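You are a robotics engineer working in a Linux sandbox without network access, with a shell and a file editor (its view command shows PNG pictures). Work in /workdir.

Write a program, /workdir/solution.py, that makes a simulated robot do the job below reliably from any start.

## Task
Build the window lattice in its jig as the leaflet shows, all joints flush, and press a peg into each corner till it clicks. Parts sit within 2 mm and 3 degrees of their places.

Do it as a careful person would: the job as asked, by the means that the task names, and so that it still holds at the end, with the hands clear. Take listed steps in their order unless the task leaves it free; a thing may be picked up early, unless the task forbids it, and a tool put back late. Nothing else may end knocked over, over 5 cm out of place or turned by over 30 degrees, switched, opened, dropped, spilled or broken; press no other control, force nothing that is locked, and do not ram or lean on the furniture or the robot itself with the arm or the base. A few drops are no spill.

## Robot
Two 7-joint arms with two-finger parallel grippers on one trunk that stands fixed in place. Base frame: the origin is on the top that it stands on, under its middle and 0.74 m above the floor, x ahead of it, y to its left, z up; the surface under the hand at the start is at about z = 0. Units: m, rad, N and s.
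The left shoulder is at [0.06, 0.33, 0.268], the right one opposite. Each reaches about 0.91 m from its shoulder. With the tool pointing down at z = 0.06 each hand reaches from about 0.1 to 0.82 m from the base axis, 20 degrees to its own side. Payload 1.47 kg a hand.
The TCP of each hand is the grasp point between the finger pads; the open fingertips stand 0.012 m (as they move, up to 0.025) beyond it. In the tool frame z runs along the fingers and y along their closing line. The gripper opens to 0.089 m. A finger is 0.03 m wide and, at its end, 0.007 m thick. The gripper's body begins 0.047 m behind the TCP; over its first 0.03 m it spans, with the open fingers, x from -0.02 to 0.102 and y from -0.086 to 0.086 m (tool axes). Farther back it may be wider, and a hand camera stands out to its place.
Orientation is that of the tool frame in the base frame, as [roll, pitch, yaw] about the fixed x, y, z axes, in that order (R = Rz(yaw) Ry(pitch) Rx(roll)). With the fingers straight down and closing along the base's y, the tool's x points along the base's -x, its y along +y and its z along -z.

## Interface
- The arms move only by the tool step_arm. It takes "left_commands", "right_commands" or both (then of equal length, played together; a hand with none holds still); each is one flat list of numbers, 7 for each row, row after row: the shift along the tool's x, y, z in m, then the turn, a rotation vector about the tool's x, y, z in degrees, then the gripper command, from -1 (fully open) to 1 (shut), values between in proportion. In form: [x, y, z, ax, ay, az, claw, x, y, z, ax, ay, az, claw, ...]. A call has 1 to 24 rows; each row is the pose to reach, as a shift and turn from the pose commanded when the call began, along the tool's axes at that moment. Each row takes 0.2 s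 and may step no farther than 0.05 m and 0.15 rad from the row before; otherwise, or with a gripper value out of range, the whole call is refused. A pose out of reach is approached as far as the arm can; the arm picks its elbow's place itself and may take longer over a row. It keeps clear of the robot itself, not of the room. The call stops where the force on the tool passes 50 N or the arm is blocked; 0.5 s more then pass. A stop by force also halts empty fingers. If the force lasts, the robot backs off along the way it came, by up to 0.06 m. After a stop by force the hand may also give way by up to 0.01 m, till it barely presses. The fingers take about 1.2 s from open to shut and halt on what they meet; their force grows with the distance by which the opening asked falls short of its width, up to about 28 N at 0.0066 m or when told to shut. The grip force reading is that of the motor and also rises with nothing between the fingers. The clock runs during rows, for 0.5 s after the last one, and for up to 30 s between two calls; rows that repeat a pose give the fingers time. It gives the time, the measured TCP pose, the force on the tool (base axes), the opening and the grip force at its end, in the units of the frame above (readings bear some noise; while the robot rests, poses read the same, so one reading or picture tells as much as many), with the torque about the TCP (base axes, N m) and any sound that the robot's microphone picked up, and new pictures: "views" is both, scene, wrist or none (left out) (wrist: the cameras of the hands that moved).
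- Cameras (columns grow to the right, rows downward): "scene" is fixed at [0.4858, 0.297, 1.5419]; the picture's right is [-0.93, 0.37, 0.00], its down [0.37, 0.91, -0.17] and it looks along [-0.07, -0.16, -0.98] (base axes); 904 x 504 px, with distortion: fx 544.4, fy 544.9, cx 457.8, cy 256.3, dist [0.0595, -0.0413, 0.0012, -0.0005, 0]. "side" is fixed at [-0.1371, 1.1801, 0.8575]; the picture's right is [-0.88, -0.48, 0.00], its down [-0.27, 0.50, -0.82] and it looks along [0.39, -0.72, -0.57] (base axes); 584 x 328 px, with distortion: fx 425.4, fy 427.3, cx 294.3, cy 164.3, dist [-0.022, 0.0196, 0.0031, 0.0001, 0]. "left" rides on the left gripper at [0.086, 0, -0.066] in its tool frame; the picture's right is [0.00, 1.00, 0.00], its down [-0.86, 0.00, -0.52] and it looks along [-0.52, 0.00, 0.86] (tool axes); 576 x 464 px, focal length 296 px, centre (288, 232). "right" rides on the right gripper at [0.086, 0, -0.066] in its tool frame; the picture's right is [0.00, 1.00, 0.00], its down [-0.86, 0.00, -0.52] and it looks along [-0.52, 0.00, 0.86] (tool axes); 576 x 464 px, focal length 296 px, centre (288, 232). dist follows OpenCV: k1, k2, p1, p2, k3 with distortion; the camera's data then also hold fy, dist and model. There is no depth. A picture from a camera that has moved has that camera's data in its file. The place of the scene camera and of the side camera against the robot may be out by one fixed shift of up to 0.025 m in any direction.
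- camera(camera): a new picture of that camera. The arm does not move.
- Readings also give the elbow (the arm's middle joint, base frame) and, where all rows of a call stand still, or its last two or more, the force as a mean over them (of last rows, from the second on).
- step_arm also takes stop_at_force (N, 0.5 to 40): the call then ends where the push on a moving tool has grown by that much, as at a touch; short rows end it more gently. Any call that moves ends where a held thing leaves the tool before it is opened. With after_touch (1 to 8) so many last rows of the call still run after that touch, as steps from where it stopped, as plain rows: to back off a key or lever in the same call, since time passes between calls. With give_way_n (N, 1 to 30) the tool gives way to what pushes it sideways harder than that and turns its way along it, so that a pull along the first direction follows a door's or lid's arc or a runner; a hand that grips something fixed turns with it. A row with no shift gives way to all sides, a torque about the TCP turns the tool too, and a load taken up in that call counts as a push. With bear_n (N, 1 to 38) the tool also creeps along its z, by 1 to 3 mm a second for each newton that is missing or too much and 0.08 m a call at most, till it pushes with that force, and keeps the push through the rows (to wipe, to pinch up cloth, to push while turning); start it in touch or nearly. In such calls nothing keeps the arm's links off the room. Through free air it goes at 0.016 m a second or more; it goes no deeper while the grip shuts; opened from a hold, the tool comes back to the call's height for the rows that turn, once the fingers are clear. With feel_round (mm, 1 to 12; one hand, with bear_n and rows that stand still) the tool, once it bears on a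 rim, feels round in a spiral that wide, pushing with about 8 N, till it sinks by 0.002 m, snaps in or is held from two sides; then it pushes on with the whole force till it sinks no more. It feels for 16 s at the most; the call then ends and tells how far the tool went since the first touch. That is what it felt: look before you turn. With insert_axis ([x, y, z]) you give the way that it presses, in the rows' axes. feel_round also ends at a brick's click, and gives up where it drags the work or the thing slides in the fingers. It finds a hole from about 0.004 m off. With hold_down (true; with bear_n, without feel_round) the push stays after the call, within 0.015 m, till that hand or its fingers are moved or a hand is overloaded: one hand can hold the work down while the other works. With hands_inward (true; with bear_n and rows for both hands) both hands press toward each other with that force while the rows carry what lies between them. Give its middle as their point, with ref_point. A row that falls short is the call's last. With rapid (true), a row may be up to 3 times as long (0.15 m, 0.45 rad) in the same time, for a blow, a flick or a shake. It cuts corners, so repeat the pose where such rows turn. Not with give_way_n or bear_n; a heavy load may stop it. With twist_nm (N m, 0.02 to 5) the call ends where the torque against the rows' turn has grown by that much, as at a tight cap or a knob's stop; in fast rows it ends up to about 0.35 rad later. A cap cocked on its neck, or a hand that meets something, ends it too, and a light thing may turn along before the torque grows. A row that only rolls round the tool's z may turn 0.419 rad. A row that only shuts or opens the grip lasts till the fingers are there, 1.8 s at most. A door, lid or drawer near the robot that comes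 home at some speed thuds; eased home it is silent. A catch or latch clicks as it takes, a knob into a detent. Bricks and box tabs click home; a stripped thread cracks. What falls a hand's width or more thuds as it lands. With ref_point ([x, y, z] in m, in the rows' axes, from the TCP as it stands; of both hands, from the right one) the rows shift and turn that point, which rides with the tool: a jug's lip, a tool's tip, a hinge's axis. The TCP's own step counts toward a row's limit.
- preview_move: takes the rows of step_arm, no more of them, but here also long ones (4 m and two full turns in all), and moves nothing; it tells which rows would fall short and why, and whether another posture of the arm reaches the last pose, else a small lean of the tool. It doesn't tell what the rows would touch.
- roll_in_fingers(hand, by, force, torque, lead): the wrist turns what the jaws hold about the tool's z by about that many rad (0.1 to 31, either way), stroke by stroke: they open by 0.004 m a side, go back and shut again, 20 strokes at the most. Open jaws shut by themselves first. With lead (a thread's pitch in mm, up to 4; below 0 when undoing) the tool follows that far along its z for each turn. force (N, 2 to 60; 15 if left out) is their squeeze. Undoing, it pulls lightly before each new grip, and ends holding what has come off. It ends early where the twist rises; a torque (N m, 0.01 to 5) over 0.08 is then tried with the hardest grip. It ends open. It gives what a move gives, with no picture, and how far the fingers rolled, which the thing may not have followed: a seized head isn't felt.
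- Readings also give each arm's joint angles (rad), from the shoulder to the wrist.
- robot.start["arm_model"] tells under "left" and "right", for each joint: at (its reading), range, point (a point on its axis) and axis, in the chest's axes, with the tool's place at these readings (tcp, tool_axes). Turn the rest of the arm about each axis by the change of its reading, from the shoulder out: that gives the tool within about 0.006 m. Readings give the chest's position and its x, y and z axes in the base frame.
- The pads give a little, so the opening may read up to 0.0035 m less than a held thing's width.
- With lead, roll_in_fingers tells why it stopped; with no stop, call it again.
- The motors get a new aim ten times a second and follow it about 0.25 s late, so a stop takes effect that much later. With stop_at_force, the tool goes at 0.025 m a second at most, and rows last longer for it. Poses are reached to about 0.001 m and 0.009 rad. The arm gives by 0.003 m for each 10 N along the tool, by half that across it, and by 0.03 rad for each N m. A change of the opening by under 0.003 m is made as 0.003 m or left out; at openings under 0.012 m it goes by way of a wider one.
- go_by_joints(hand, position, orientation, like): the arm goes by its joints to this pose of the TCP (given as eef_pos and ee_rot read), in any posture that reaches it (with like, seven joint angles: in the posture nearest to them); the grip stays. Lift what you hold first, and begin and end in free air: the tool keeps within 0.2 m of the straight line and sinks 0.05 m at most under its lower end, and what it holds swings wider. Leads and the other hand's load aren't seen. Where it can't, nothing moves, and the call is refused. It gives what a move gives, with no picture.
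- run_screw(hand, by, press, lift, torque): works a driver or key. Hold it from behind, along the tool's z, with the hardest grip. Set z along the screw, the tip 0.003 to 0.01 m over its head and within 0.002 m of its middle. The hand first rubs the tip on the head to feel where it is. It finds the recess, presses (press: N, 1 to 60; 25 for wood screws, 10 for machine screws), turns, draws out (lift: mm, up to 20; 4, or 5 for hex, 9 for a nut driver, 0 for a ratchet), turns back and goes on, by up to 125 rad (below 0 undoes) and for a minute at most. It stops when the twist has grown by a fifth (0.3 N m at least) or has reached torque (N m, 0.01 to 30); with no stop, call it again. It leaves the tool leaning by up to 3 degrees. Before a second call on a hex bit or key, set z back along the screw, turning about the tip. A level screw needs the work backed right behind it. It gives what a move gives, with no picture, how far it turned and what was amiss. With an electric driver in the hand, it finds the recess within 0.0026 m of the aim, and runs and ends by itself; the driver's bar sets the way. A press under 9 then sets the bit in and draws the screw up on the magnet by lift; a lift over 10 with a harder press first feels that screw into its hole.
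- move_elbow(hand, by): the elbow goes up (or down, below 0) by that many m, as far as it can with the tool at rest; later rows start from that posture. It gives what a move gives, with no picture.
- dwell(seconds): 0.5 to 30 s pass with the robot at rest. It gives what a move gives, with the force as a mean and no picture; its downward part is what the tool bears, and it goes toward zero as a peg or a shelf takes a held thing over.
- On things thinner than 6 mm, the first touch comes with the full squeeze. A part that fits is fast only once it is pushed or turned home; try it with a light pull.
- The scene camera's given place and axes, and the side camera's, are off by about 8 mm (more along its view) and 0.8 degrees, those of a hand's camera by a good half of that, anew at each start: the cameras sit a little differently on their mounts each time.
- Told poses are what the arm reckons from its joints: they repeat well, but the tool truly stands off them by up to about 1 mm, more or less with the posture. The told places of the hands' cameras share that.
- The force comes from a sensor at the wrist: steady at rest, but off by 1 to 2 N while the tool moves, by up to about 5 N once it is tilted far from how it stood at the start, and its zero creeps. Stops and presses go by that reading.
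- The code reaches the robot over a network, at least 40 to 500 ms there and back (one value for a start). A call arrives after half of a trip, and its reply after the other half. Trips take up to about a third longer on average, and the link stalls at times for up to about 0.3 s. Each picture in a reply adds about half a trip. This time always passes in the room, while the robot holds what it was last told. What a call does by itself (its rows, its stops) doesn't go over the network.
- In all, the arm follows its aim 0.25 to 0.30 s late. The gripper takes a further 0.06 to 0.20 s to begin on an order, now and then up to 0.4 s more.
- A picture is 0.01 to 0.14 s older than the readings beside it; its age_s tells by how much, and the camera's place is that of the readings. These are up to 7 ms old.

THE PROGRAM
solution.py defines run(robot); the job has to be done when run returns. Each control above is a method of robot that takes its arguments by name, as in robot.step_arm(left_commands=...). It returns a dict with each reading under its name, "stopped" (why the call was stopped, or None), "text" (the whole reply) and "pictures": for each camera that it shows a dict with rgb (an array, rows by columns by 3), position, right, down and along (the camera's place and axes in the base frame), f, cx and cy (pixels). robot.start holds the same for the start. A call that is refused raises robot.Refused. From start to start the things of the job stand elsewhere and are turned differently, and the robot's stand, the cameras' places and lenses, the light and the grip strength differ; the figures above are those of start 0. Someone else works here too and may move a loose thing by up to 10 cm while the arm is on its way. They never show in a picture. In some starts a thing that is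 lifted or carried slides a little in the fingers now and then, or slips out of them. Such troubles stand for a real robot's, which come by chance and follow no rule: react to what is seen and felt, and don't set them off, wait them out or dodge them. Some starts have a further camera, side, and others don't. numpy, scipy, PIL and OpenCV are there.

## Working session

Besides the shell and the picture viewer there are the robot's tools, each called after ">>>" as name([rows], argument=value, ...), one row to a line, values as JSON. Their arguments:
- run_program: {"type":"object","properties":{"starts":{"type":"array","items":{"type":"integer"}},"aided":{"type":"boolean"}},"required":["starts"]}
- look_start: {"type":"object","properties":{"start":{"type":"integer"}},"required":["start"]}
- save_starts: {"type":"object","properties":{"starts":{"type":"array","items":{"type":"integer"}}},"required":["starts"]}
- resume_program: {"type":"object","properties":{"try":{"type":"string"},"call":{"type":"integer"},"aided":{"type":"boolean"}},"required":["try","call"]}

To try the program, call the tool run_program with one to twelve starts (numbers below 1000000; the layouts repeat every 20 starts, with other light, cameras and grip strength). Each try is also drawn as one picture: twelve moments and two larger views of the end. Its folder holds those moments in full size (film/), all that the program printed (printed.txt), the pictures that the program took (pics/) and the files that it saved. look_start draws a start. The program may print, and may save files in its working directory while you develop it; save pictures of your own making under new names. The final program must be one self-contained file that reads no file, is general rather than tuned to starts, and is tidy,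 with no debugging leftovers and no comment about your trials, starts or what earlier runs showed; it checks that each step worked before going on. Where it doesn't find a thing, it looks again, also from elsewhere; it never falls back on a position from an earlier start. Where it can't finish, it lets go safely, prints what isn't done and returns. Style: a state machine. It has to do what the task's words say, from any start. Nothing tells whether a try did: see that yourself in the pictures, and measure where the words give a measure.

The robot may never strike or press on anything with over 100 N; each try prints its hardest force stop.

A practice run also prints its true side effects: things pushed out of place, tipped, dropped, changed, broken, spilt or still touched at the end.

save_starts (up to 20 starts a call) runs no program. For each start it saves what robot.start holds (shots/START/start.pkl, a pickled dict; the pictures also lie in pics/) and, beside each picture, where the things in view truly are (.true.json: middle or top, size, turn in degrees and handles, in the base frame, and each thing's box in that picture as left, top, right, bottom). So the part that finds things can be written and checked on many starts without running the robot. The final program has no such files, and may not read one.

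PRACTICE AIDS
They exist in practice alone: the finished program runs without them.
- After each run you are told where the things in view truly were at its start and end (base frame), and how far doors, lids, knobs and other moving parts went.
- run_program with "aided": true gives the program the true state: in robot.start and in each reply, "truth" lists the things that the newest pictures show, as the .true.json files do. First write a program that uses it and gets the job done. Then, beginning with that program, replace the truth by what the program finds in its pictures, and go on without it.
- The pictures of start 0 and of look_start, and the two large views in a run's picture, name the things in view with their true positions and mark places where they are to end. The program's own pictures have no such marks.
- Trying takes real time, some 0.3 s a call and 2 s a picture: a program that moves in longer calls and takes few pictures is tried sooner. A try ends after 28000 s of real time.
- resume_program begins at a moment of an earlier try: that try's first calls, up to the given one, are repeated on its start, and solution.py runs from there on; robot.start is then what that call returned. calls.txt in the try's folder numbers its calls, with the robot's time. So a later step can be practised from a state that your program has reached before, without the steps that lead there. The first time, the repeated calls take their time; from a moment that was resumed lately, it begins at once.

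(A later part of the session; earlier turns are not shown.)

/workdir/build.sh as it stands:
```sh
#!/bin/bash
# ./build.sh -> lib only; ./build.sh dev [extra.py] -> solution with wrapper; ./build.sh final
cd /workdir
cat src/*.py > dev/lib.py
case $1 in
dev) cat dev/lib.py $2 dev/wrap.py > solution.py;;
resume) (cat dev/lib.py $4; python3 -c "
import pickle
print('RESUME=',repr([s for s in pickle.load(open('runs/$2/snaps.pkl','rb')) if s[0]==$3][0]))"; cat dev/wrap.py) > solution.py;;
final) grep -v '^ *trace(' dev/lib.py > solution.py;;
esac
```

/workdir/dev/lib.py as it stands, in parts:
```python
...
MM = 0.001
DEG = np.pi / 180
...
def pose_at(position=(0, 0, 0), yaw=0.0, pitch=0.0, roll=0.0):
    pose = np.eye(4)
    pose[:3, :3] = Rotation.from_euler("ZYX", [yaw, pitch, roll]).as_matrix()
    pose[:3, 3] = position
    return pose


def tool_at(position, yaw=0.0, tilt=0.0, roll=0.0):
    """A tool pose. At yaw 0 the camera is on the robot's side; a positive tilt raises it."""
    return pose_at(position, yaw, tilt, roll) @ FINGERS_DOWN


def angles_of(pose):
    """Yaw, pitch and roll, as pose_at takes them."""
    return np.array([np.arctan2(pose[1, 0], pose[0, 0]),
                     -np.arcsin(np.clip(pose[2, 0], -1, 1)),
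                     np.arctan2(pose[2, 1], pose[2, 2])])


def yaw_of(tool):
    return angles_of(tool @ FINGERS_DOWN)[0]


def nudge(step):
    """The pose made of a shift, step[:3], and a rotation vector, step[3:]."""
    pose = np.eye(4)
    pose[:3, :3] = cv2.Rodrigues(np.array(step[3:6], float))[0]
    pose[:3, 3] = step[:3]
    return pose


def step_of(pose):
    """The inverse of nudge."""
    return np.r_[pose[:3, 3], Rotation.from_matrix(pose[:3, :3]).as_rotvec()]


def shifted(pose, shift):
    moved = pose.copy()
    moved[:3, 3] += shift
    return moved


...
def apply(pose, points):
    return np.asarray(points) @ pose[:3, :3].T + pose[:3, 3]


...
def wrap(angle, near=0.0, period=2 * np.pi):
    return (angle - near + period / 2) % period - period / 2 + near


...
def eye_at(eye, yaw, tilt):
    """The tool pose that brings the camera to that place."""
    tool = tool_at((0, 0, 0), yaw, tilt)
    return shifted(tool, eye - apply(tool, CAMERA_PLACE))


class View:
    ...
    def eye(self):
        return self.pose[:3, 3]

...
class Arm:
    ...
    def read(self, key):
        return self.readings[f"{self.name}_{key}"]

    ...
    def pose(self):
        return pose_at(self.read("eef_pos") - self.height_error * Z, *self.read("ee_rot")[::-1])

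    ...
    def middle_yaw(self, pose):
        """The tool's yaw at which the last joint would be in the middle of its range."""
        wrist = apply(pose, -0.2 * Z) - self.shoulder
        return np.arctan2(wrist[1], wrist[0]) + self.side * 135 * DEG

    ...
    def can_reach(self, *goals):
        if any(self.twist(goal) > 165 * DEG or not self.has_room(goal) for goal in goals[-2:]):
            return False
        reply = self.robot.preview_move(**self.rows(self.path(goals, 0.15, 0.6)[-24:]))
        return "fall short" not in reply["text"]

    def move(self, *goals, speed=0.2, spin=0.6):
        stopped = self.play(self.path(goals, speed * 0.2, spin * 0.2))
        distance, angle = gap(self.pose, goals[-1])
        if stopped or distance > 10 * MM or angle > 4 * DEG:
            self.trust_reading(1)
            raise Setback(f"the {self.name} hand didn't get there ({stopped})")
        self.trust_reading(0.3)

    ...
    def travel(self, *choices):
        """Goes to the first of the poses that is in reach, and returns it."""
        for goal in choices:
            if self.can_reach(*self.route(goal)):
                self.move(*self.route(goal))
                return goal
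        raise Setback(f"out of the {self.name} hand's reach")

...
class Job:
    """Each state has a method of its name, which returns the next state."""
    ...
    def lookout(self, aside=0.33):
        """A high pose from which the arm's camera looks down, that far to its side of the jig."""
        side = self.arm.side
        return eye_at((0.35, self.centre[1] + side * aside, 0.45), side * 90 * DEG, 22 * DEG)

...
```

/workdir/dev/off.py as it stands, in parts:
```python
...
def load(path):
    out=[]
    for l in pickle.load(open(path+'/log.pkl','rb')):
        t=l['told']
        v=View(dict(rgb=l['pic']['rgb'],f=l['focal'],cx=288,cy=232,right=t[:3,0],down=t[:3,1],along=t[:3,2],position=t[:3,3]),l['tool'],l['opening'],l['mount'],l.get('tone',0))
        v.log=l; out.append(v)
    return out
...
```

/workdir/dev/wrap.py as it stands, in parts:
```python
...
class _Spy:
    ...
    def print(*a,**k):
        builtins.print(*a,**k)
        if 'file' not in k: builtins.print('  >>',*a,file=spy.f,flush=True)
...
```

```bash
cd /workdir && awk '/STATE FIND_PEG/{f=1} f' runs/012_start9/trace.txt | awk '/STATE CARRY_PEG/{f=1} /STATE CHOOSE/{f=0} f' | grep -v "look<" | sed 's/ q \[[^]]*\]//' | cut -c1-300; grep -n -B3 -A3 "stopped" runs/012_start9/trace.txt | grep -v ": force" | grep stopped | cut -c1-400
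```

```text
  .. STATE CARRY_PEG @395
396 can_reach<carry_peg preview_move  every row is in reach
397 move<carry_peg l 767.2 [363.9, 163.2, 93.6] [90.2, -33.1, -0.2] F [0.0, 0.2, -0.2] [0.0, -0.01, 0.01] w 0.0156 27.9  stops so far: 2, the hardest at 56 N
398 move<carry_peg l 770.3 [435.0, -108.5, 92.9] [90.2, -33.2, -0.2] F [0.0, 0.1, -0.2] [0.01, -0.02, 0.02] w 0.0156 28.2  stops so far: 2, the hardest at 56 N
  .. STATE SET_PEG @398
  .. held [ 0.33 -0.02 -0.05 -0.   -0.22  0.51] 0.93 jig [0.24 0.26 0.23] 0.8
400 move<set_peg l 772.0 [434.8, -108.6, 78.0] [90.2, -33.1, -0.2] F [-0.1, 0.1, 0.0] [-0.01, -0.03, 0.0] w 0.0156 28.1  stops so far: 2, the hardest at 56 N
401 settle<set_peg l 773.7 [434.7, -108.6, 78.1] [90.2, -33.1, -0.2] F [-0.1, 0.1, 0.1] [0.0, -0.03, 0.01] w 0.0156 28.0  stops so far: 2, the hardest at 56 N
402 settle<set_peg l 775.5 [435.1, -109.6, 78.5] [89.9, -33.1, 0.4] F [-0.2, 0.0, 0.0] [0.01, -0.04, 0.0] w 0.0156 27.8  stops so far: 2, the hardest at 56 N
403 settle<set_peg l 777.2 [435.1, -109.3, 78.6] [90.2, -33.2, -0.2] F [-0.1, 0.1, 0.0] [-0.01, -0.03, 0.0] w 0.0156 27.3  stops so far: 2, the hardest at 56 N
404 feel<set_peg l 779.0 [434.7, -109.1, 67.1] [90.1, -33.2, -0.1] F [-0.3, 0.2, -1.2] [-0.02, -0.04, 0.01] w 0.0156 27.9 {'stop_at_force': 4} stops so far: 2, the hardest at 56 N stopped in row 4 (left hand): force
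  .. depth (0, 0) 7.38
405 grip<let_go<set_peg l 780.3 [434.7, -109.1, 68.2] [90.2, -33.2, -0.1] F [-0.1, 0.1, 0.0] [-0.01, -0.03, 0.01] w 0.0228 0.2  stops so far: 2, the hardest at 56 N
  .. STATE PRESS_PEG @406
407 move<press_peg l 781.7 [434.6, -109.2, 96.8] [90.2, -33.1, -0.2] F [-0.1, 0.1, 0.0] [0.0, -0.04, 0.01] w 0.0228 0.1  stops so far: 2, the hardest at 56 N
408 move<press_peg l 783.5 [434.1, -89.9, 96.2] [90.0, 0.1, 0.0] F [-0.3, 0.1, -0.2] [-0.01, -0.06, 0.01] w 0.0 22.7  stops so far: 2, the hardest at 56 N
409 feel<press_peg l 786.2 [435.4, -91.0, 77.6] [90.0, 0.2, -0.3] F [-0.4, -0.2, 0.9] [-0.01, -0.05, 0.01] w 0.0 23.0 {'stop_at_force': 20} stops so far: 2, the hardest at 56 N stopped in row 10 (left hand): force
  .. pressed 5.93 False
410 feel<press_peg l 788.1 [436.9, -92.0, 76.4] [90.1, 0.3, -0.3] F [-9.2, 11.2, 35.2] [0.36, 0.18, 0.06] w 0.0 21.7 {'stop_at_force': 40} stops so far: 2, the hardest at 56 N
  .. pressed 4.73 False
  >> PRESS_PEG: the peg didn't click
  .. STATE RECOVER @410
412 move<rise<recover l 790.8 [434.2, -90.1, 179.8] [90.0, 0.3, 0.2] F [-0.2, 0.1, -0.2] [-0.01, -0.06, 0.01] w 0.0 22.9  stops so far: 2, the hardest at 56 N
  .. STATE CARRY_PEG @446
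447 can_reach<carry_peg preview_move  every row is in reach
448 move<carry_peg l 856.6 [369.9, 161.6, 94.0] [90.0, -32.6, -0.0] F [-0.2, 0.3, -0.2] [-0.01, -0.04, -0.02] w 0.0161 27.6  stops so far: 2, the hardest at 56 N
449 move<carry_peg l 859.9 [433.8, -110.0, 93.2] [90.0, -32.6, -0.0] F [-0.3, 0.1, -0.4] [0.03, -0.05, -0.01] w 0.0161 28.0  stops so far: 2, the hardest at 56 N
  .. STATE SET_PEG @449
  .. held [ 0.28  0.05 -0.04 -0.   -0.38  0.63] 0.97 jig [-0.11 -0.04 -0.03] 0.8
451 move<set_peg l 861.6 [433.9, -111.2, 86.5] [90.3, -32.7, -0.3] F [-2.0, 1.3, 13.9] [0.26, 0.02, 0.01] w 0.0161 28.0  heard: snap stops so far: 2, the hardest at 56 N
452 settle<set_peg l 863.3 [434.3, -111.1, 84.7] [89.8, -32.9, -0.0] F [-2.6, 0.5, 14.8] [0.27, 0.05, 0.04] w 0.0161 27.9  stops so far: 2, the hardest at 56 N
453 settle<set_peg l 865.0 [434.3, -111.0, 82.9] [90.0, -33.1, -0.0] F [-2.2, 0.8, 17.2] [0.31, 0.03, 0.03] w 0.0156 27.7  stops so far: 2, the hardest at 56 N
454 settle<set_peg l 866.8 [434.3, -110.2, 81.5] [90.2, -32.8, -0.1] F [-1.9, -0.1, 18.3] [0.34, 0.01, 0.01] w 0.0156 27.8  stops so far: 2, the hardest at 56 N
455 feel<set_peg l 868.4 [434.6, -110.4, 69.5] [90.2, -32.8, -0.2] F [-0.3, 0.2, -0.4] [0.01, -0.05, -0.01] w 0.0079 28.0 {'stop_at_force': 4} stops so far: 2, the hardest at 56 N stopped in row 4 (left hand): force
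  .. depth (0, 0) 4.33
456 move<set_peg l 869.5 [434.4, -109.4, 79.0] [90.2, -32.7, -0.2] F [-0.2, 0.1, -0.3] [0.01, -0.04, 0.0] w 0.0079 28.0  stops so far: 2, the hardest at 56 N
457 settle<set_peg l 871.3 [434.8, -108.0, 79.0] [90.2, -32.7, -0.2] F [-0.2, 0.0, -0.1] [0.02, -0.05, -0.01] w 0.0079 27.8  stops so far: 2, the hardest at 56 N
458 settle<set_peg l 873.0 [434.3, -107.9, 77.9] [90.0, -32.8, -0.0] F [-0.2, 0.1, -0.2] [0.01, -0.04, -0.01] w 0.0079 28.1  stops so far: 2, the hardest at 56 N
459 feel<set_peg l 874.7 [434.4, -107.9, 66.5] [90.0, -32.8, 0.1] F [-0.1, -0.5, 0.3] [0.0, -0.03, 0.0] w 0.0079 28.0 {'stop_at_force': 4} stops so far: 2, the hardest at 56 N stopped in row 4 (left hand): force
  .. depth (2, 0) 7.33
460 grip<let_go<set_peg l 876.0 [434.4, -107.8, 66.5] [90.0, -32.8, 0.1] F [0.0, 0.0, -0.1] [0.02, -0.01, 0.01] w 0.0149 0.1  stops so far: 2, the hardest at 56 N
  .. STATE PRESS_PEG @461
462 move<press_peg l 877.5 [434.5, -108.0, 96.6] [90.0, -32.7, 0.1] F [-0.2, 0.1, -0.2] [0.01, -0.04, 0.0] w 0.0149 0.0  stops so far: 2, the hardest at 56 N
463 move<press_peg l 879.3 [434.0, -90.4, 97.0] [90.0, -0.1, -0.1] F [-0.1, 0.2, -0.1] [-0.03, -0.03, 0.01] w 0.0 22.1  stops so far: 2, the hardest at 56 N
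464 feel<press_peg l 882.2 [435.0, -91.0, 71.7] [90.0, -0.1, 0.0] F [-0.8, 1.1, 1.4] [0.0, -0.02, 0.01] w 0.0 21.9 {'stop_at_force': 20} stops so far: 2, the hardest at 56 N stopped in row 11 (left hand): force
  .. pressed 0.03 False
465 feel<press_peg l 884.0 [435.3, -91.5, 71.3] [90.0, -0.2, -0.3] F [-8.3, 11.0, 28.6] [0.28, 0.17, 0.04] w 0.0 21.8 {'stop_at_force': 40} stops so far: 2, the hardest at 56 N
  .. pressed -0.37 False
  >> PRESS_PEG: the peg didn't click
  .. STATE RECOVER @465
467 move<rise<recover l 887.4 [434.5, -91.0, 179.2] [90.0, -0.1, -0.0] F [-0.3, 0.2, -0.3] [-0.03, -0.05, 0.02] w 0.0 22.9  stops so far: 2, the hardest at 56 N
  .. STATE CARRY_PEG @531
532 can_reach<carry_peg preview_move  every row is in reach
533 move<carry_peg l 982.8 [319.9, 165.6, 93.0] [90.1, -33.0, -0.1] F [-0.1, 0.2, -0.6] [0.01, -0.02, 0.0] w 0.0156 27.9  stops so far: 2, the hardest at 56 N
534 move<carry_peg l 986.1 [434.0, -110.6, 93.6] [90.1, -33.1, -0.1] F [-0.4, 0.1, -0.2] [0.0, -0.06, -0.03] w 0.0156 27.3  stops so far: 2, the hardest at 56 N
  .. STATE SET_PEG @534
  .. held [ 0.38  0.01 -0.03 -0.   -0.48  0.24] 0.79 jig [0.04 0.42 0.37] 0.77
536 move<set_peg l 987.8 [434.4, -111.1, 86.1] [90.4, -33.2, -0.3] F [-1.8, 0.8, 14.3] [0.28, 0.05, 0.04] w 0.0156 27.8  stops so far: 2, the hardest at 56 N
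537 settle<set_peg l 989.6 [434.5, -110.8, 83.5] [90.1, -33.1, -0.2] F [-2.2, 1.0, 14.8] [0.32, 0.05, 0.06] w 0.0156 27.6  stops so far: 2, the hardest at 56 N
538 settle<set_peg l 991.3 [434.9, -110.8, 82.9] [90.2, -33.3, 0.0] F [-2.4, 0.6, 16.6] [0.34, 0.06, 0.06] w 0.0156 28.3  stops so far: 2, the hardest at 56 N
539 settle<set_peg l 993.1 [434.6, -110.8, 79.3] [90.1, -33.1, -0.2] F [-0.8, 0.1, 15.4] [0.29, 0.02, 0.02] w 0.0156 28.0  stops so far: 2, the hardest at 56 N
540 feel<set_peg l 994.7 [434.7, -109.6, 70.8] [89.7, -33.1, 0.3] F [0.1, 0.4, -0.5] [-0.03, 0.01, 0.01] w 0.0079 27.8 {'stop_at_force': 4} stops so far: 2, the hardest at 56 N stopped in row 4 (left hand): force
  .. depth (0, 0) 3.1
541 move<set_peg l 995.9 [434.2, -106.4, 79.0] [89.8, -33.0, 0.2] F [0.1, 0.2, -0.3] [0.0, 0.0, 0.01] w 0.0079 28.5  stops so far: 2, the hardest at 56 N
542 settle<set_peg l 997.6 [434.1, -106.9, 78.3] [89.9, -33.0, -0.0] F [0.0, 0.0, -0.3] [0.02, -0.01, 0.01] w 0.0079 28.0  stops so far: 2, the hardest at 56 N
543 settle<set_peg l 999.3 [434.3, -107.1, 78.2] [89.9, -33.0, -0.0] F [-0.1, 0.1, -0.1] [0.0, -0.04, 0.0] w 0.0079 27.6  stops so far: 2, the hardest at 56 N
544 feel<set_peg l 1001.1 [434.6, -108.0, 66.6] [89.9, -33.0, -0.0] F [0.0, -0.3, 0.0] [-0.02, 0.0, 0.01] w 0.0079 27.6 {'stop_at_force': 4} stops so far: 2, the hardest at 56 N stopped in row 4 (left hand): force
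  .. depth (2, 0) 7.3
545 grip<let_go<set_peg l 1002.2 [434.4, -106.8, 66.6] [89.9, -33.0, -0.0] F [-0.1, 0.2, -0.2] [-0.02, -0.04, 0.01] w 0.0149 0.2  stops so far: 2, the hardest at 56 N
  .. STATE PRESS_PEG @546
547 move<press_peg l 1003.9 [434.4, -106.9, 96.8] [89.9, -33.0, -0.0] F [-0.1, 0.4, -0.3] [-0.02, -0.03, 0.0] w 0.0149 0.0  stops so far: 2, the hardest at 56 N
548 move<press_peg l 1006.5 [435.2, -90.4, 95.8] [90.0, 0.1, -0.2] F [0.0, 0.0, -0.4] [-0.02, -0.02, 0.0] w 0.0 22.4  stops so far: 2, the hardest at 56 N
549 feel<press_peg l 1009.5 [435.8, -93.7, 71.4] [89.9, 0.3, -0.6] F [-0.5, 1.3, 2.0] [-0.01, -0.01, 0.0] w 0.0 22.1 {'stop_at_force': 20} stops so far: 2, the hardest at 56 N stopped in row 11 (left hand): force
  .. pressed -0.27 False
550 feel<press_peg l 1011.0 [436.0, -95.1, 70.9] [89.9, 0.1, -0.9] F [-7.1, 12.1, 30.0] [0.41, 0.15, 0.03] w 0.0 21.9 {'stop_at_force': 40} stops so far: 2, the hardest at 56 N
  .. pressed -0.77 False
  >> PRESS_PEG: the peg didn't click
  .. STATE RECOVER @550
552 move<rise<recover l 1013.6 [435.0, -93.4, 179.3] [89.9, 0.5, -0.6] F [0.0, 0.2, -0.2] [-0.03, -0.02, 0.0] w 0.0 22.7  stops so far: 2, the hardest at 56 N
  .. STATE FINISH @553
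554 can_reach<travel<survey<finish preview_move  every row is in reach
555 move<travel<survey<finish l 1018.0 [348.9, 123.7, 354.4] [89.8, 22.4, -0.3] F [-0.1, 0.2, -0.3] [-0.04, -0.03, 0.0] w 0.0888 0.0  stops so far: 2, the hardest at 56 N
556 raise_elbow<survey<finish l 1019.2 [348.9, 123.5, 354.0] [89.9, 22.4, -0.2] F [-0.1, 0.2, -0.2] [-0.04, -0.03, 0.01] w 0.0888 0.0 {'hand': 'left', 'by': 0.3} left hand out of reach, approached as far as the arm can: row 1 stops so far: 2, the hardest at 56 N
558 can_reach<travel<finish preview_move  every row is in reach
559 move<travel<finish l 1022.4 [349.2, 405.0, 355.7] [89.9, 22.2, -0.4] F [-0.1, 0.0, -0.4] [-0.03, -0.02, 0.01] w 0.0888 0.0  stops so far: 2, the hardest at 56 N
  >> left to lay: 0 to peg: 4
73:62 feel<pick_bar l 93.4 [195.7, 191.2, 29.1] [2.1, -0.2, -0.1] F [-0.2, -0.1, 0.1] [0.01, -0.03, 0.0] w 0.0312 0.1 q [1.4, -0.7, -1.0, 3.1, -1.0, 0.7, -1.7] {'stop_at_force': 4} stops so far: 1, the hardest at 50 N stopped in row 7 (left hand): the force on the tool passed its limit at 50 N (the readings are from after the stop)
127:99 seat_bar l 169.7 [323.9, 129.7, 38.0] [-179.9, -1.8, 0.2] F [0.4, -0.4, -1.0] [-0.04, -0.11, 0.06] w 0.0221 27.6 q [-0.5, -0.1, 1.2, 2.7, 0.2, 0.5, 0.5] {'bear_n': 10, 'feel_round': 6} the left tool went since the first touch: [0.0002, 0.0006, -0.0062] stops so far: 2, the hardest at 56 N stopped in row 2 (left hand): the force on the tool passed its limit at 56 N (the readings are from aft
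170:128 seat_bar l 235.5 [322.3, -34.5, 39.3] [179.9, -0.6, -0.2] F [1.1, -0.2, 0.1] [-0.03, 0.0, 0.04] w 0.012 27.5 q [-1.2, -0.5, 2.1, 2.3, 0.7, 0.7, 0.4] {'bear_n': 10, 'feel_round': 6} the left tool went since the first touch: [-0.0007, 0.0002, -0.0051] stops so far: 2, the hardest at 56 N stopped in row 2 (left hand): it sank and bears again, or is held from two sides
```

```bash
cd /workdir && grep -B12 "CARRY_BAR: the left" runs/012_start0/trace.txt | cut -c1-330; tail -8 runs/012_start0/trace.txt | cut -c1-400; python3 - <<'E'
import pickle,numpy as np
np.set_printoptions(suppress=True,precision=4,linewidth=200)
s=pickle.load(open('shots/0/start.pkl','rb'))
for h in ('left','right'):
  m=s['arm_model'][h]
  for k,v in m.items(): print(h,k,np.array(v).tolist())
E
```

```text
50 can_reach<pick_bar preview_move  every row is in reach
51 move<pick_bar l 87.7 [193.9, 163.4, 118.3] [1.2, -0.1, 0.0] F [-0.1, -0.6, 0.0] [0.08, -0.02, 0.01] w 0.0304 0.2 q [1.4, -1.0, -0.6, 3.0, -0.6, 1.1, -1.8]  
52 feel<pick_bar l 92.0 [194.1, 163.5, 54.1] [1.3, -0.2, -0.1] F [-0.2, -0.2, 0.2] [0.02, -0.02, 0.02] w 0.0304 0.0 q [1.4, -0.7, -0.7, 3.1, -0.7, 0.7, -1.8] {'stop_at_force': 4} 
53 look<pick_bar camera left view 13
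  .. check [ 1.1   0.58  0.09 -0.01  0.56 -0.11] 0.93
54 settle<pick_bar l 94.5 [194.2, 163.3, 54.3] [1.3, -0.2, -0.2] F [-0.2, -0.4, 0.0] [0.05, -0.03, 0.01] w 0.0304 0.1 q [1.4, -0.7, -0.7, 3.1, -0.7, 0.7, -1.8]  
55 settle<pick_bar l 96.5 [194.4, 163.2, 53.9] [1.2, -0.4, 0.1] F [-0.1, -0.1, 0.1] [0.0, 0.01, 0.01] w 0.0304 0.0 q [1.4, -0.7, -0.7, 3.1, -0.7, 0.7, -1.8]  
56 feel<pick_bar l 98.8 [194.8, 163.2, 28.5] [1.2, -0.3, 0.1] F [0.0, 0.0, 0.1] [0.0, 0.02, 0.01] w 0.0304 0.1 q [1.4, -0.5, -0.8, 3.1, -0.8, 0.5, -1.7] {'stop_at_force': 4} 
57 grip<pick_bar l 100.3 [194.8, 163.1, 28.6] [1.2, -0.4, 0.1] F [0.0, 0.2, 0.7] [-0.01, 0.14, -0.03] w 0.022 28.3 q [1.4, -0.5, -0.8, 3.1, -0.8, 0.5, -1.7]  
  .. STATE CARRY_BAR @57
58 move<carry_bar l 105.3 [373.2, 67.7, 80.6] [0.3, -0.2, 0.1] F [-0.1, -0.2, -0.6] [0.02, -0.01, 0.01] w 0.022 27.8 q [2.5, -0.2, -1.8, 2.4, -0.3, 0.7, -2.2]  
59 move<carry_bar l 108.5 [374.3, -124.2, 81.0] [-0.1, -0.2, -0.0] F [-0.1, -0.2, -0.4] [0.02, 0.0, 0.02] w 0.022 27.5 q [3.1, -1.4, -1.6, 1.8, -1.4, 1.6, -1.4]  left hand out of reach, approached as far as the arm can: row 11 (row 11: joint 1 at its end (1 is at the shoulder); short by 0.017 m and 0.0 rad)
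  >> CARRY_BAR: the left hand fell short
489 feel<recover l 996.2 [275.6, 367.6, 27.4] [133.0, 57.0, 0.1] F [-0.3, -0.3, -0.3] [-0.03, -0.01, 0.06] w 0.0156 27.7 q [-1.5, 0.1, 0.5, 3.0, 1.2, 1.0, -3.0] {'stop_at_force': 3} stopped in row 15 (left hand): force
490 grip<let_go<recover l 998.1 [275.8, 368.6, 27.5] [133.0, 57.0, 0.1] F [-0.1, -0.5, -0.5] [-0.02, -0.01, 0.07] w 0.0228 0.0 q [-1.5, 0.1, 0.5, 3.0, 1.2, 1.0, -3.0]  
491 move<rise<recover l 1000.8 [258.4, 385.9, 179.7] [133.0, 56.9, 0.1] F [0.2, -0.3, -0.6] [-0.07, 0.0, 0.04] w 0.0228 0.1 q [-1.6, -0.7, 0.3, 3.0, 0.9, 1.7, -2.5]  
492 look<recover camera left view 93
  .. STATE FINISH @492
493 can_reach<travel<survey<finish preview_move  every row is in reach
494 move<travel<survey<finish l 1004.2 [258.4, 386.0, 179.3] [133.0, 57.0, 0.1] F [-0.3, 0.0, -0.6] [-0.08, -0.04, 0.05] w 0.0889 0.0 q [-1.6, -0.7, 0.3, 3.0, 0.9, 1.7, -2.5]  stops so far: 1 stopped in row 2 (left hand): the arm was blocked (arm near the robot's body)
  >> FINISH: the left hand didn't get there (stopped in row 2 (left hand): the arm was blocked (arm near the robot's body); the commanded pose is now the measured one)
left at [0.66061, -0.33004, -0.27541, 2.27277, -0.09477, 1.18787, -2.70753]
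left range [[-3.05433, 3.05433], [-2.02458, 2.05949], [-3.05433, 3.05433], [-0.05236, 3.15905], [-3.05433, 3.05433], [-1.65806, 3.10669], [-3.05433, 3.05433]]
left point [[0.06, 0.33, 0.0], [0.06, 0.33, 0.0], [-0.015, 0.3883, 0.2772], [0.0315, 0.3702, 0.2936], [0.3489, 0.2309, 0.2375], [0.3489, 0.2309, 0.2375], [0.4179, 0.1988, 0.1406]]
left axis [[0.0, 0.0, -1.0], [0.6136, 0.7896, 0.0], [0.2559, -0.1989, -0.946], [0.3873, 0.9177, -0.0882], [-0.8416, 0.391, 0.3728], [0.4212, 0.907, -0.0004], [-0.0007, 0.0007, 1.0]]
left slides [False, False, False, False, False, False, False]
left tcp [0.418, 0.1987, -0.0092]
left tool_axes [[-1.0, 0.0007, -0.0007], [0.0007, 1.0, -0.0007], [0.0007, -0.0007, -1.0]]
right at [1.44758, -0.38397, -0.89448, 2.14675, -0.31224, 1.25821, -2.45166]
right range [[-3.05433, 3.05433], [-2.02458, 2.05949], [-3.05433, 3.05433], [-0.05236, 3.15905], [-3.05433, 3.05433], [-1.65806, 3.10669], [-3.05433, 3.05433]]
right point [[0.06, -0.33, 0.0], [0.06, -0.33, 0.0], [0.0465, -0.4389, 0.2717], [0.0909, -0.4137, 0.284], [0.375, -0.2104, 0.2486], [0.375, -0.2104, 0.2486], [0.4336, -0.1621, 0.1515]]
right axis [[0.0, 0.0, 1.0], [-0.9924, 0.1229, 0.0], [-0.046, -0.3718, 0.9272], [-0.5323, 0.7946, 0.2922], [0.734, 0.6051, -0.3083], [-0.6361, 0.7716, -0.0001], [-0.0006, -0.0007, -1.0]]
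right slides [False, False, False, False, False, False, False]
right tcp [0.4335, -0.1622, 0.0017]
right tool_axes [[-1.0, 0.0005, 0.0006], [0.0005, 1.0, -0.0007], [-0.0006, -0.0007, -1.0]]
```

```bash
cd /workdir
cat > dev/x_post.py <<'E'

def fk(arm,q):
    m=arm.model; T=np.eye(4)
    for a,at,p,ax in zip(q,m['at'],m['point'],m['axis']):
        T=T@pose_at(p)@nudge(np.r_[0,0,0,np.multiply(ax,a-at)])@pose_at(-np.array(p))
    T0=np.eye(4); T0[:3,:3]=np.transpose(m['tool_axes']); T0[:3,3]=m['tcp']
    return shifted(T@T0,arm.chest)
def natural(arm,pose):
    w=apply(pose,-0.2*Z)-arm.shoulder
    q0=[-arm.side*np.arctan2(w[1],w[0]),0,0,2.2,0,1.2,arm.side*wrap(yaw_of(pose)-arm.middle_yaw(pose))]
    return least_squares(lambda q: np.r_[step_of(inv(pose)@fk(arm,q)),0.1*q[2]],q0).x
def gbj(arm,pose):
    q=natural(arm,pose); t=arm.readings['t']
    try:
        r=arm.robot.go_by_joints(hand=arm.name,position=pose[:3,3].tolist(),orientation=angles_of(pose)[::-1].tolist(),like=q.tolist())
    except arm.robot.Refused as e:
        print('refused',e); return
    arm.readings.update(r); arm.aim=pose
    print('gbj',pose[:3,3],'like',q,'got',np.array(arm.read('joint angles')),'dt',round(r['t']-t,1),'err',step_of(inv(pose)@arm.pose)/MM)
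def mv(arm,*goals,**k):
    for g in goals:
        try: arm.move(g,**k)
        except Setback as e: print('setback',e)
        print('  mv',g[:3,3],np.array(arm.read('joint angles')),'nat',natural(arm,g))
def run(robot):
    j=Job(robot); j.centre=np.array([0.373,-0.03,0]); a=j.left
    j.right.travel(eye_at((0.35,-0.36,0.45),-90*DEG,22*DEG))
    print('fk',step_of(inv(a.pose)@fk(a,a.read('joint angles')))/MM)
    for (x,y,yaw) in ((0.195,0.164,0),(0.378,0.212,180),(0.35,0.41,180),(0.378,0.212,0)):
        gbj(a,j.lookout())
        gbj(a,tool_at((x,y,0.18),yaw*DEG))
        mv(a,tool_at((x,y,0.18),yaw*DEG),tool_at((x,y,0.08),yaw*DEG),*[tool_at((0.373,yy,0.085),yaw*DEG) for yy in (y,0.08,-0.03,-0.14)],speed=0.1)
    for (x,y,yaw) in ((0.2,0.49,208),(0.2,0.49,100),(0.546,0.437,212),(0.2,0.3,90)):
        gbj(a,j.lookout())
        gbj(a,tool_at((x,y,0.18),yaw*DEG))
        a.can_reach(tool_at((x,y,0.026),yaw*DEG))
        mv(a,tool_at((x,y,0.08),yaw*DEG),tool_at((0.4,0.2,0.08),90*DEG),speed=0.1)
    gbj(a,tool_at((0.4,0.21,0.1),90*DEG,57*DEG))
    mv(a,tool_at((0.4,0.18,0.1),45*DEG,-33*DEG),tool_at((0.44,0.0,0.1),45*DEG,-33*DEG),tool_at((0.47,-0.155,0.1),45*DEG,-33*DEG),speed=0.1)
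    gbj(a,tool_at((0.47,-0.155,0.1),45*DEG,-33*DEG))
    gbj(a,tool_at((0.47,-0.1,0.1),45*DEG,-33*DEG))
    gbj(a,j.lookout())
E
./build.sh dev dev/x_post.py
```

```text
(no output)
```

>>> run_program(starts=[0], aided=true)

```text
start 0: the program ran to its end; ended at 144 s after 61 calls; force stops 0; side effects: none; picture: runs/013_start0/film.png
truly, at the start (base frame, m): lattice stile middle [0.195, 0.164, 0.011], turned -179.0 degrees; lower lattice bar middle [0.348, 0.256, 0.011], turned 178.0 degrees; lower lattice bar middle [0.401, 0.301, 0.011], turned -3.0 degrees; lower lattice bar middle [0.346, 0.351, 0.011], turned -4.0 degrees; lattice stile middle [0.378, 0.212, 0.011], turned -1.0 degrees; lattice rail middle [0.337, -0.229, 0.011], turned -2.0 degrees; cross lattice bar middle [0.367, -0.334, 0.011], turned 0.0 degrees; cross lattice bar middle [0.374, -0.366, 0.011], turned 0.0 degrees; cross lattice bar middle [0.383, -0.417, 0.011], turned -4.0 degrees; cross lattice bar middle [0.477, -0.48, 0.011], turned 178.0 degrees; lattice rail middle [0.353, -0.28, 0.011], turned -3.0 degrees; corner peg middle [0.498, 0.523, 0.008], turned -51.0 degrees; corner peg middle [0.202, 0.49, 0.008], turned 28.0 degrees; corner peg middle [0.546, 0.437, 0.008], turned 32.0 degrees; corner peg middle [0.278, 0.476, 0.008], turned 70.0 degrees; leaflet middle [0.638, -0.037, 0.133], turned -88.0 degrees
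truly, at the end (base frame, m): lattice stile middle [0.195, 0.164, 0.011], turned -179.0 degrees; lower lattice bar middle [0.348, 0.256, 0.011], turned 178.0 degrees; lower lattice bar middle [0.401, 0.301, 0.011], turned -3.0 degrees; lower lattice bar middle [0.413, 0.338, 0.011], turned -4.0 degrees; lattice stile middle [0.378, 0.212, 0.011], turned -1.0 degrees; lattice rail middle [0.337, -0.229, 0.011], turned -2.0 degrees; cross lattice bar middle [0.367, -0.334, 0.011], turned 0.0 degrees; cross lattice bar middle [0.374, -0.366, 0.011], turned 0.0 degrees; cross lattice bar middle [0.383, -0.417, 0.011], turned -4.0 degrees; cross lattice bar middle [0.477, -0.48, 0.011], turned 178.0 degrees; lattice rail middle [0.353, -0.28, 0.011], turned -3.0 degrees; corner peg middle [0.498, 0.523, 0.008], turned -51.0 degrees; corner peg middle [0.202, 0.49, 0.008], turned 28.0 degrees; corner peg middle [0.546, 0.437, 0.008], turned 32.0 degrees; corner peg middle [0.278, 0.476, 0.008], turned 70.0 degrees; slat blank middle [0.334, -0.542, 0.066], turned -90.0 degrees
] dt 2.4 err [-0.09  0.   -0.26  0.2  -1.97 -4.45]
gbj [0.2  0.49 0.18] like [-0.85 -0.96  0.    2.9  -0.    1.2  -2.25] got [-0.87 -0.96  0.01  2.9   0.02  1.2  -2.27] dt 1.9 err [ 0.12 -0.08  0.2   1.59  5.    1.73]
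  mv [0.2  0.49 0.08] [-0.86 -0.72  0.02  3.11  0.02  0.76 -2.27] nat [-0.85 -0.73 -0.    3.11 -0.    0.76 -2.25]
  mv [0.4  0.2  0.08] [-0.34 -0.1   0.71  2.61  0.11  0.61 -1.28] nat [ 0.37 -0.08 -0.    2.61  0.    0.61 -1.2 ]
gbj [0.35 0.36 0.36] like [-0.39 -0.55 -0.    2.2   0.35  1.64 -1.96] got [-0.35 -0.56 -0.03  2.21  0.34  1.63 -1.95] dt 2.3 err [ 0.15  0.   -0.06  4.77 -1.97  2.05]
gbj [0.55 0.44 0.18] like [-0.22  0.14  0.    2.01  0.    0.99  0.34] got [-0.25  0.14  0.04  2.01 -0.01  0.99  0.35] dt 3.7 err [-0.16  0.25  0.4   1.59  0.    1.51]
  mv [0.55 0.44 0.08] [-0.25  0.3   0.03  2.12 -0.02  0.72  0.35] nat [-0.22  0.3  -0.    2.12  0.    0.72  0.34]
  mv [0.4  0.2  0.08] [-0.01 -0.09  0.38  2.62  0.05  0.6  -1.24] nat [ 0.37 -0.08 -0.    2.61  0.    0.61 -1.2 ]
gbj [0.35 0.36 0.36] like [-0.39 -0.55 -0.    2.2   0.35  1.64 -1.96] got [-0.34 -0.56 -0.04  2.2   0.34  1.64 -1.94] dt 2.3 err [-0.13  0.6  -0.17  0.08  0.03 -1.67]
refused it found no way there; nothing moved
setback the left hand fell short
  mv [0.2  0.3  0.08] [ 0.76 -1.63 -0.88  3.16 -0.85  1.59 -0.8 ] nat [ 0.21 -1.42 -0.    3.32 -0.    1.24 -1.36]
  mv [0.4  0.2  0.08] [ 1.85 -0.83 -1.49  2.52 -1.03  1.04 -0.45] nat [ 0.37 -0.08 -0.    2.61  0.    0.61 -1.2 ]
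gbj [0.4  0.21 0.1 ] like [-0.17  0.08  0.    2.57  1.14  1.14 -2.61] got [-0.15  0.09 -0.02  2.57  1.14  1.15 -2.61] dt 3.6 err [-0.17  0.    0.11 -3.28  0.16  1.74]
  mv [0.4  0.18 0.1 ] [ 0.04 -0.12  0.62  2.63 -0.83  0.71 -1.03] nat [ 0.66 -0.09 -0.    2.62 -0.9   0.76 -0.98]
  mv [0.44 0.   0.1 ] [ 0.29  0.46  0.72  1.99 -0.97  1.18 -0.81] nat [ 0.93  0.36  0.    2.02 -0.7   0.99 -0.96]
  mv [ 0.47 -0.15  0.1 ] [ 0.69  0.93  0.61  1.22 -1.01  1.49 -0.91] nat [ 1.06  0.83  0.    1.26 -0.58  1.28 -1.07]
gbj [ 0.47 -0.15  0.1 ] like [ 1.06  0.83  0.    1.26 -0.58  1.28 -1.07] got [ 1.05  0.83  0.02  1.26 -0.59  1.28 -1.06] dt 1.9 err [ 0.52  0.28  0.02  0.4  -2.04 -1.84]
gbj [ 0.47 -0.1   0.1 ] like [ 1.    0.65 -0.    1.55 -0.62  1.16 -1.03] got [ 0.99  0.65  0.01  1.56 -0.63  1.15 -1.03] dt 1.4 err [-0.07  0.14  0.41  2.94 -0.04 -1.  ]
gbj [0.35 0.36 0.36] like [-0.39 -0.55 -0.    2.2   0.35  1.64 -1.96] got [-0.35 -0.56 -0.03  2.2   0.34  1.64 -1.95] dt 2.7 err [-0.2   0.   -0.53  1.52  0.03  0.19]
```

```bash
cd /workdir && head -36 runs/013_start0/printed.txt | cut -c1-200; grep -n "preview\|reach" runs/013_start0/trace.txt | cut -c1-350
```

```text
fk [ 0.27  0.27 -0.5   1.89  0.07 -1.95]
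gbj [0.35 0.36 0.36] like [-0.39 -0.55 -0.    2.2   0.35  1.64 -1.96] got [-0.34 -0.56 -0.04  2.2   0.34  1.64 -1.94] dt 2.3 err [ 0.48 -0.1  -0.36  3.02  5.02 -3.52]
gbj [0.2  0.16 0.18] like [ 0.89 -0.95 -0.    2.9  -0.    1.2  -2.25] got [ 0.88 -0.96  0.01  2.9   0.01  1.2  -2.26] dt 2.5 err [0.3  0.   0.   0.59 2.   1.59]
  mv [0.2  0.16 0.18] [ 0.88 -0.96  0.01  2.9   0.01  1.2  -2.26] nat [ 0.89 -0.95 -0.    2.9  -0.    1.2  -2.25]
  mv [0.2  0.16 0.08] [ 0.89 -0.72  0.    3.1  -0.    0.76 -2.25] nat [ 0.89 -0.71 -0.    3.1  -0.    0.75 -2.25]
  mv [0.37 0.16 0.09] [ 0.73 -0.13 -0.25  2.64 -0.05  0.62 -2.62] nat [ 0.49 -0.12  0.    2.64  0.    0.62 -2.65]
  mv [0.37 0.08 0.09] [ 0.82  0.02 -0.14  2.48  0.    0.64 -2.47] nat [ 0.67  0.02  0.    2.48  0.    0.64 -2.47]
  mv [ 0.37 -0.03  0.09] [ 0.9   0.24 -0.04  2.19  0.01  0.71 -2.3 ] nat [ 0.86  0.23 -0.    2.2   0.    0.71 -2.29]
  mv [ 0.37 -0.14  0.09] [ 0.97  0.48  0.02  1.82 -0.01  0.84 -2.15] nat [ 0.98  0.48  0.    1.82  0.    0.84 -2.16]
gbj [0.35 0.36 0.36] like [-0.39 -0.55 -0.    2.2   0.35  1.64 -1.96] got [-0.34 -0.56 -0.04  2.21  0.34  1.63 -1.95] dt 2.7 err [ 0.05  0.2  -0.1   5.52  2.03  0.18]
gbj [0.38 0.21 0.18] like [ 0.36 -0.39 -0.    2.57 -0.    0.96  0.36] got [ 0.34 -0.38  0.02  2.56  0.01  0.96  0.35] dt 3.6 err [ 0.1 -0.1  0.6  1.6 -3.   2. ]
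  mv [0.38 0.21 0.18] [ 0.34 -0.38  0.02  2.57  0.01  0.96  0.34] nat [ 0.36 -0.39 -0.    2.57 -0.    0.96  0.36]
  mv [0.38 0.21 0.08] [ 0.33 -0.15  0.03  2.69  0.01  0.61  0.35] nat [ 0.36 -0.16 -0.    2.7   0.    0.6   0.36]
  mv [0.37 0.21 0.09] [ 0.33 -0.19  0.03  2.72  0.01  0.61  0.35] nat [ 0.36 -0.19 -0.    2.71  0.    0.62  0.36]
  mv [0.37 0.08 0.09] [ 0.46  0.02  0.21  2.48 -0.01  0.64  0.68] nat [ 0.67  0.02 -0.    2.48  0.    0.64  0.67]
  mv [ 0.37 -0.03  0.09] [ 0.58  0.24  0.28  2.2  -0.1   0.71  0.93] nat [0.86 0.23 0.   2.2  0.   0.71 0.86]
  mv [ 0.37 -0.14  0.09] [ 0.74  0.5   0.28  1.82 -0.18  0.85  1.1 ] nat [0.98 0.48 0.   1.82 0.   0.84 0.98]
gbj [0.35 0.36 0.36] like [-0.39 -0.55 -0.    2.2   0.35  1.64 -1.96] got [-0.34 -0.56 -0.03  2.2   0.34  1.64 -1.94] dt 4.5 err [ 0.04  0.6  -0.32 -0.18 -2.97 -3.52]
gbj [0.35 0.41 0.18] like [-0.27 -0.54 -0.    2.68 -0.    1.   -0.27] got [-0.26 -0.54 -0.    2.68 -0.    1.   -0.27] dt 3.0 err [-0.1   0.3   0.2  -0.41  0.   -0.  ]
  mv [0.35 0.41 0.18] [-0.27 -0.54 -0.    2.68 -0.    1.   -0.27] nat [-0.27 -0.54 -0.    2.68 -0.    1.   -0.27]
  mv [0.35 0.41 0.08] [-0.26 -0.29 -0.01  2.83 -0.01  0.61 -0.27] nat [-0.27 -0.29  0.    2.83  0.    0.61 -0.27]
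  mv [0.37 0.41 0.09] [-0.25 -0.23  0.    2.75 -0.    0.62 -0.25] nat [-0.25 -0.23 -0.    2.75  0.    0.62 -0.25]
  mv [0.37 0.08 0.09] [ 0.14  0.02  0.54  2.48 -0.02  0.64  0.69] nat [ 0.67  0.02 -0.    2.48  0.    0.64  0.67]
  mv [ 0.37 -0.03  0.09] [ 0.31  0.28  0.56  2.19 -0.22  0.73  1.01] nat [0.86 0.23 0.   2.2  0.   0.71 0.86]
  mv [ 0.37 -0.14  0.09] [ 0.51  0.55  0.54  1.81 -0.35  0.88  1.21] nat [0.98 0.48 0.   1.82 0.   0.84 0.98]
gbj [0.35 0.36 0.36] like [-0.39 -0.55 -0.    2.2   0.35  1.64 -1.96] got [-0.34 -0.56 -0.04  2.2   0.34  1.63 -1.94] dt 4.7 err [-0.08 -0.2  -0.04  3.52  3.03  0.18]
gbj [0.38 0.21 0.18] like [ 0.36 -0.39 -0.    2.57 -0.    0.96 -2.79] got [ 0.37 -0.39 -0.02  2.57 -0.01  0.96 -2.78] dt 2.1 err [ 0.1   0.4   0.2  -1.59 -0.    3.59]
  mv [0.38 0.21 0.18] [ 0.37 -0.39 -0.02  2.57 -0.01  0.96 -2.78] nat [ 0.36 -0.39 -0.    2.57 -0.    0.96 -2.79]
  mv [0.38 0.21 0.08] [ 0.38 -0.16 -0.03  2.7  -0.01  0.6  -2.78] nat [ 0.36 -0.16  0.    2.7   0.    0.6  -2.79]
  mv [0.37 0.21 0.09] [ 0.38 -0.19 -0.02  2.71 -0.01  0.62 -2.77] nat [ 0.36 -0.19  0.    2.71  0.    0.62 -2.78]
  mv [0.37 0.08 0.09] [ 0.52  0.02  0.15  2.48 -0.01  0.64 -2.46] nat [ 0.67  0.02  0.    2.48  0.    0.64 -2.47]
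  mv [ 0.37 -0.03  0.09] [ 0.63  0.24  0.23  2.2  -0.09  0.71 -2.22] nat [ 0.86  0.23 -0.    2.2   0.    0.71 -2.29]
  mv [ 0.37 -0.14  0.09] [ 0.76  0.5   0.25  1.82 -0.16  0.85 -2.05] nat [ 0.98  0.48  0.    1.82  0.    0.84 -2.16]
gbj [0.35 0.36 0.36] like [-0.39 -0.55 -0.    2.2   0.35  1.64 -1.96] got [-0.34 -0.56 -0.03  2.2   0.34  1.64 -1.94] dt 2.4 err [ 0.15 -0.1  -0.06 -0.67  0.03  0.19]
gbj [0.2  0.49 0.18] like [-0.85 -0.96  0.    2.91 -0.    1.2  -0.36] got [-0.85 -0.97 -0.    2.91 -0.    1.2  -0.36] dt 2.9 err [-0.57 -0.42  0.5  -0.59  0.   -0.31]
  mv [0.2  0.49 0.08] [-0.84 -0.73 -0.01  3.11 -0.01  0.76 -0.36] nat [-0.85 -0.73  0.    3.11 -0.    0.76 -0.36]
1:1 can_reach<travel<<module> preview_move  every row is in reach
72:37 can_reach<<module><_run_code preview_move  every row is in reach
81:42 can_reach<<module><_run_code preview_move  every row is in reach
90:47 can_reach<<module><_run_code preview_move  every row is in reach
98:51 can_reach<<module><_run_code preview_move  left hand would fall short: row 3 (row 3: joint 2, 4 at its end (1 is at the shoulder); short by 0.049 m and 0.035 rad; no clear posture reaches the last pose from here; it does with the tool turned by [-0.367, 0.367, 0.0] rad about the base axes)
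99:52 move<mv l 121.7 [213.7, 304.8, 104.5] [90.0, 2.2, 0.0] F [0.1, -0.1, -0.3] [0.0, 0.02, 0.01] w 0.0889 0.1 q [0.8, -1.6, -0.9, 3.2, -0.9, 1.6, -0.8]  left hand out of reach, approached as far as the arm can: row 15 (row 15: the arm would meet the robot's body; short by 0.009 m and 0.017 rad)
```

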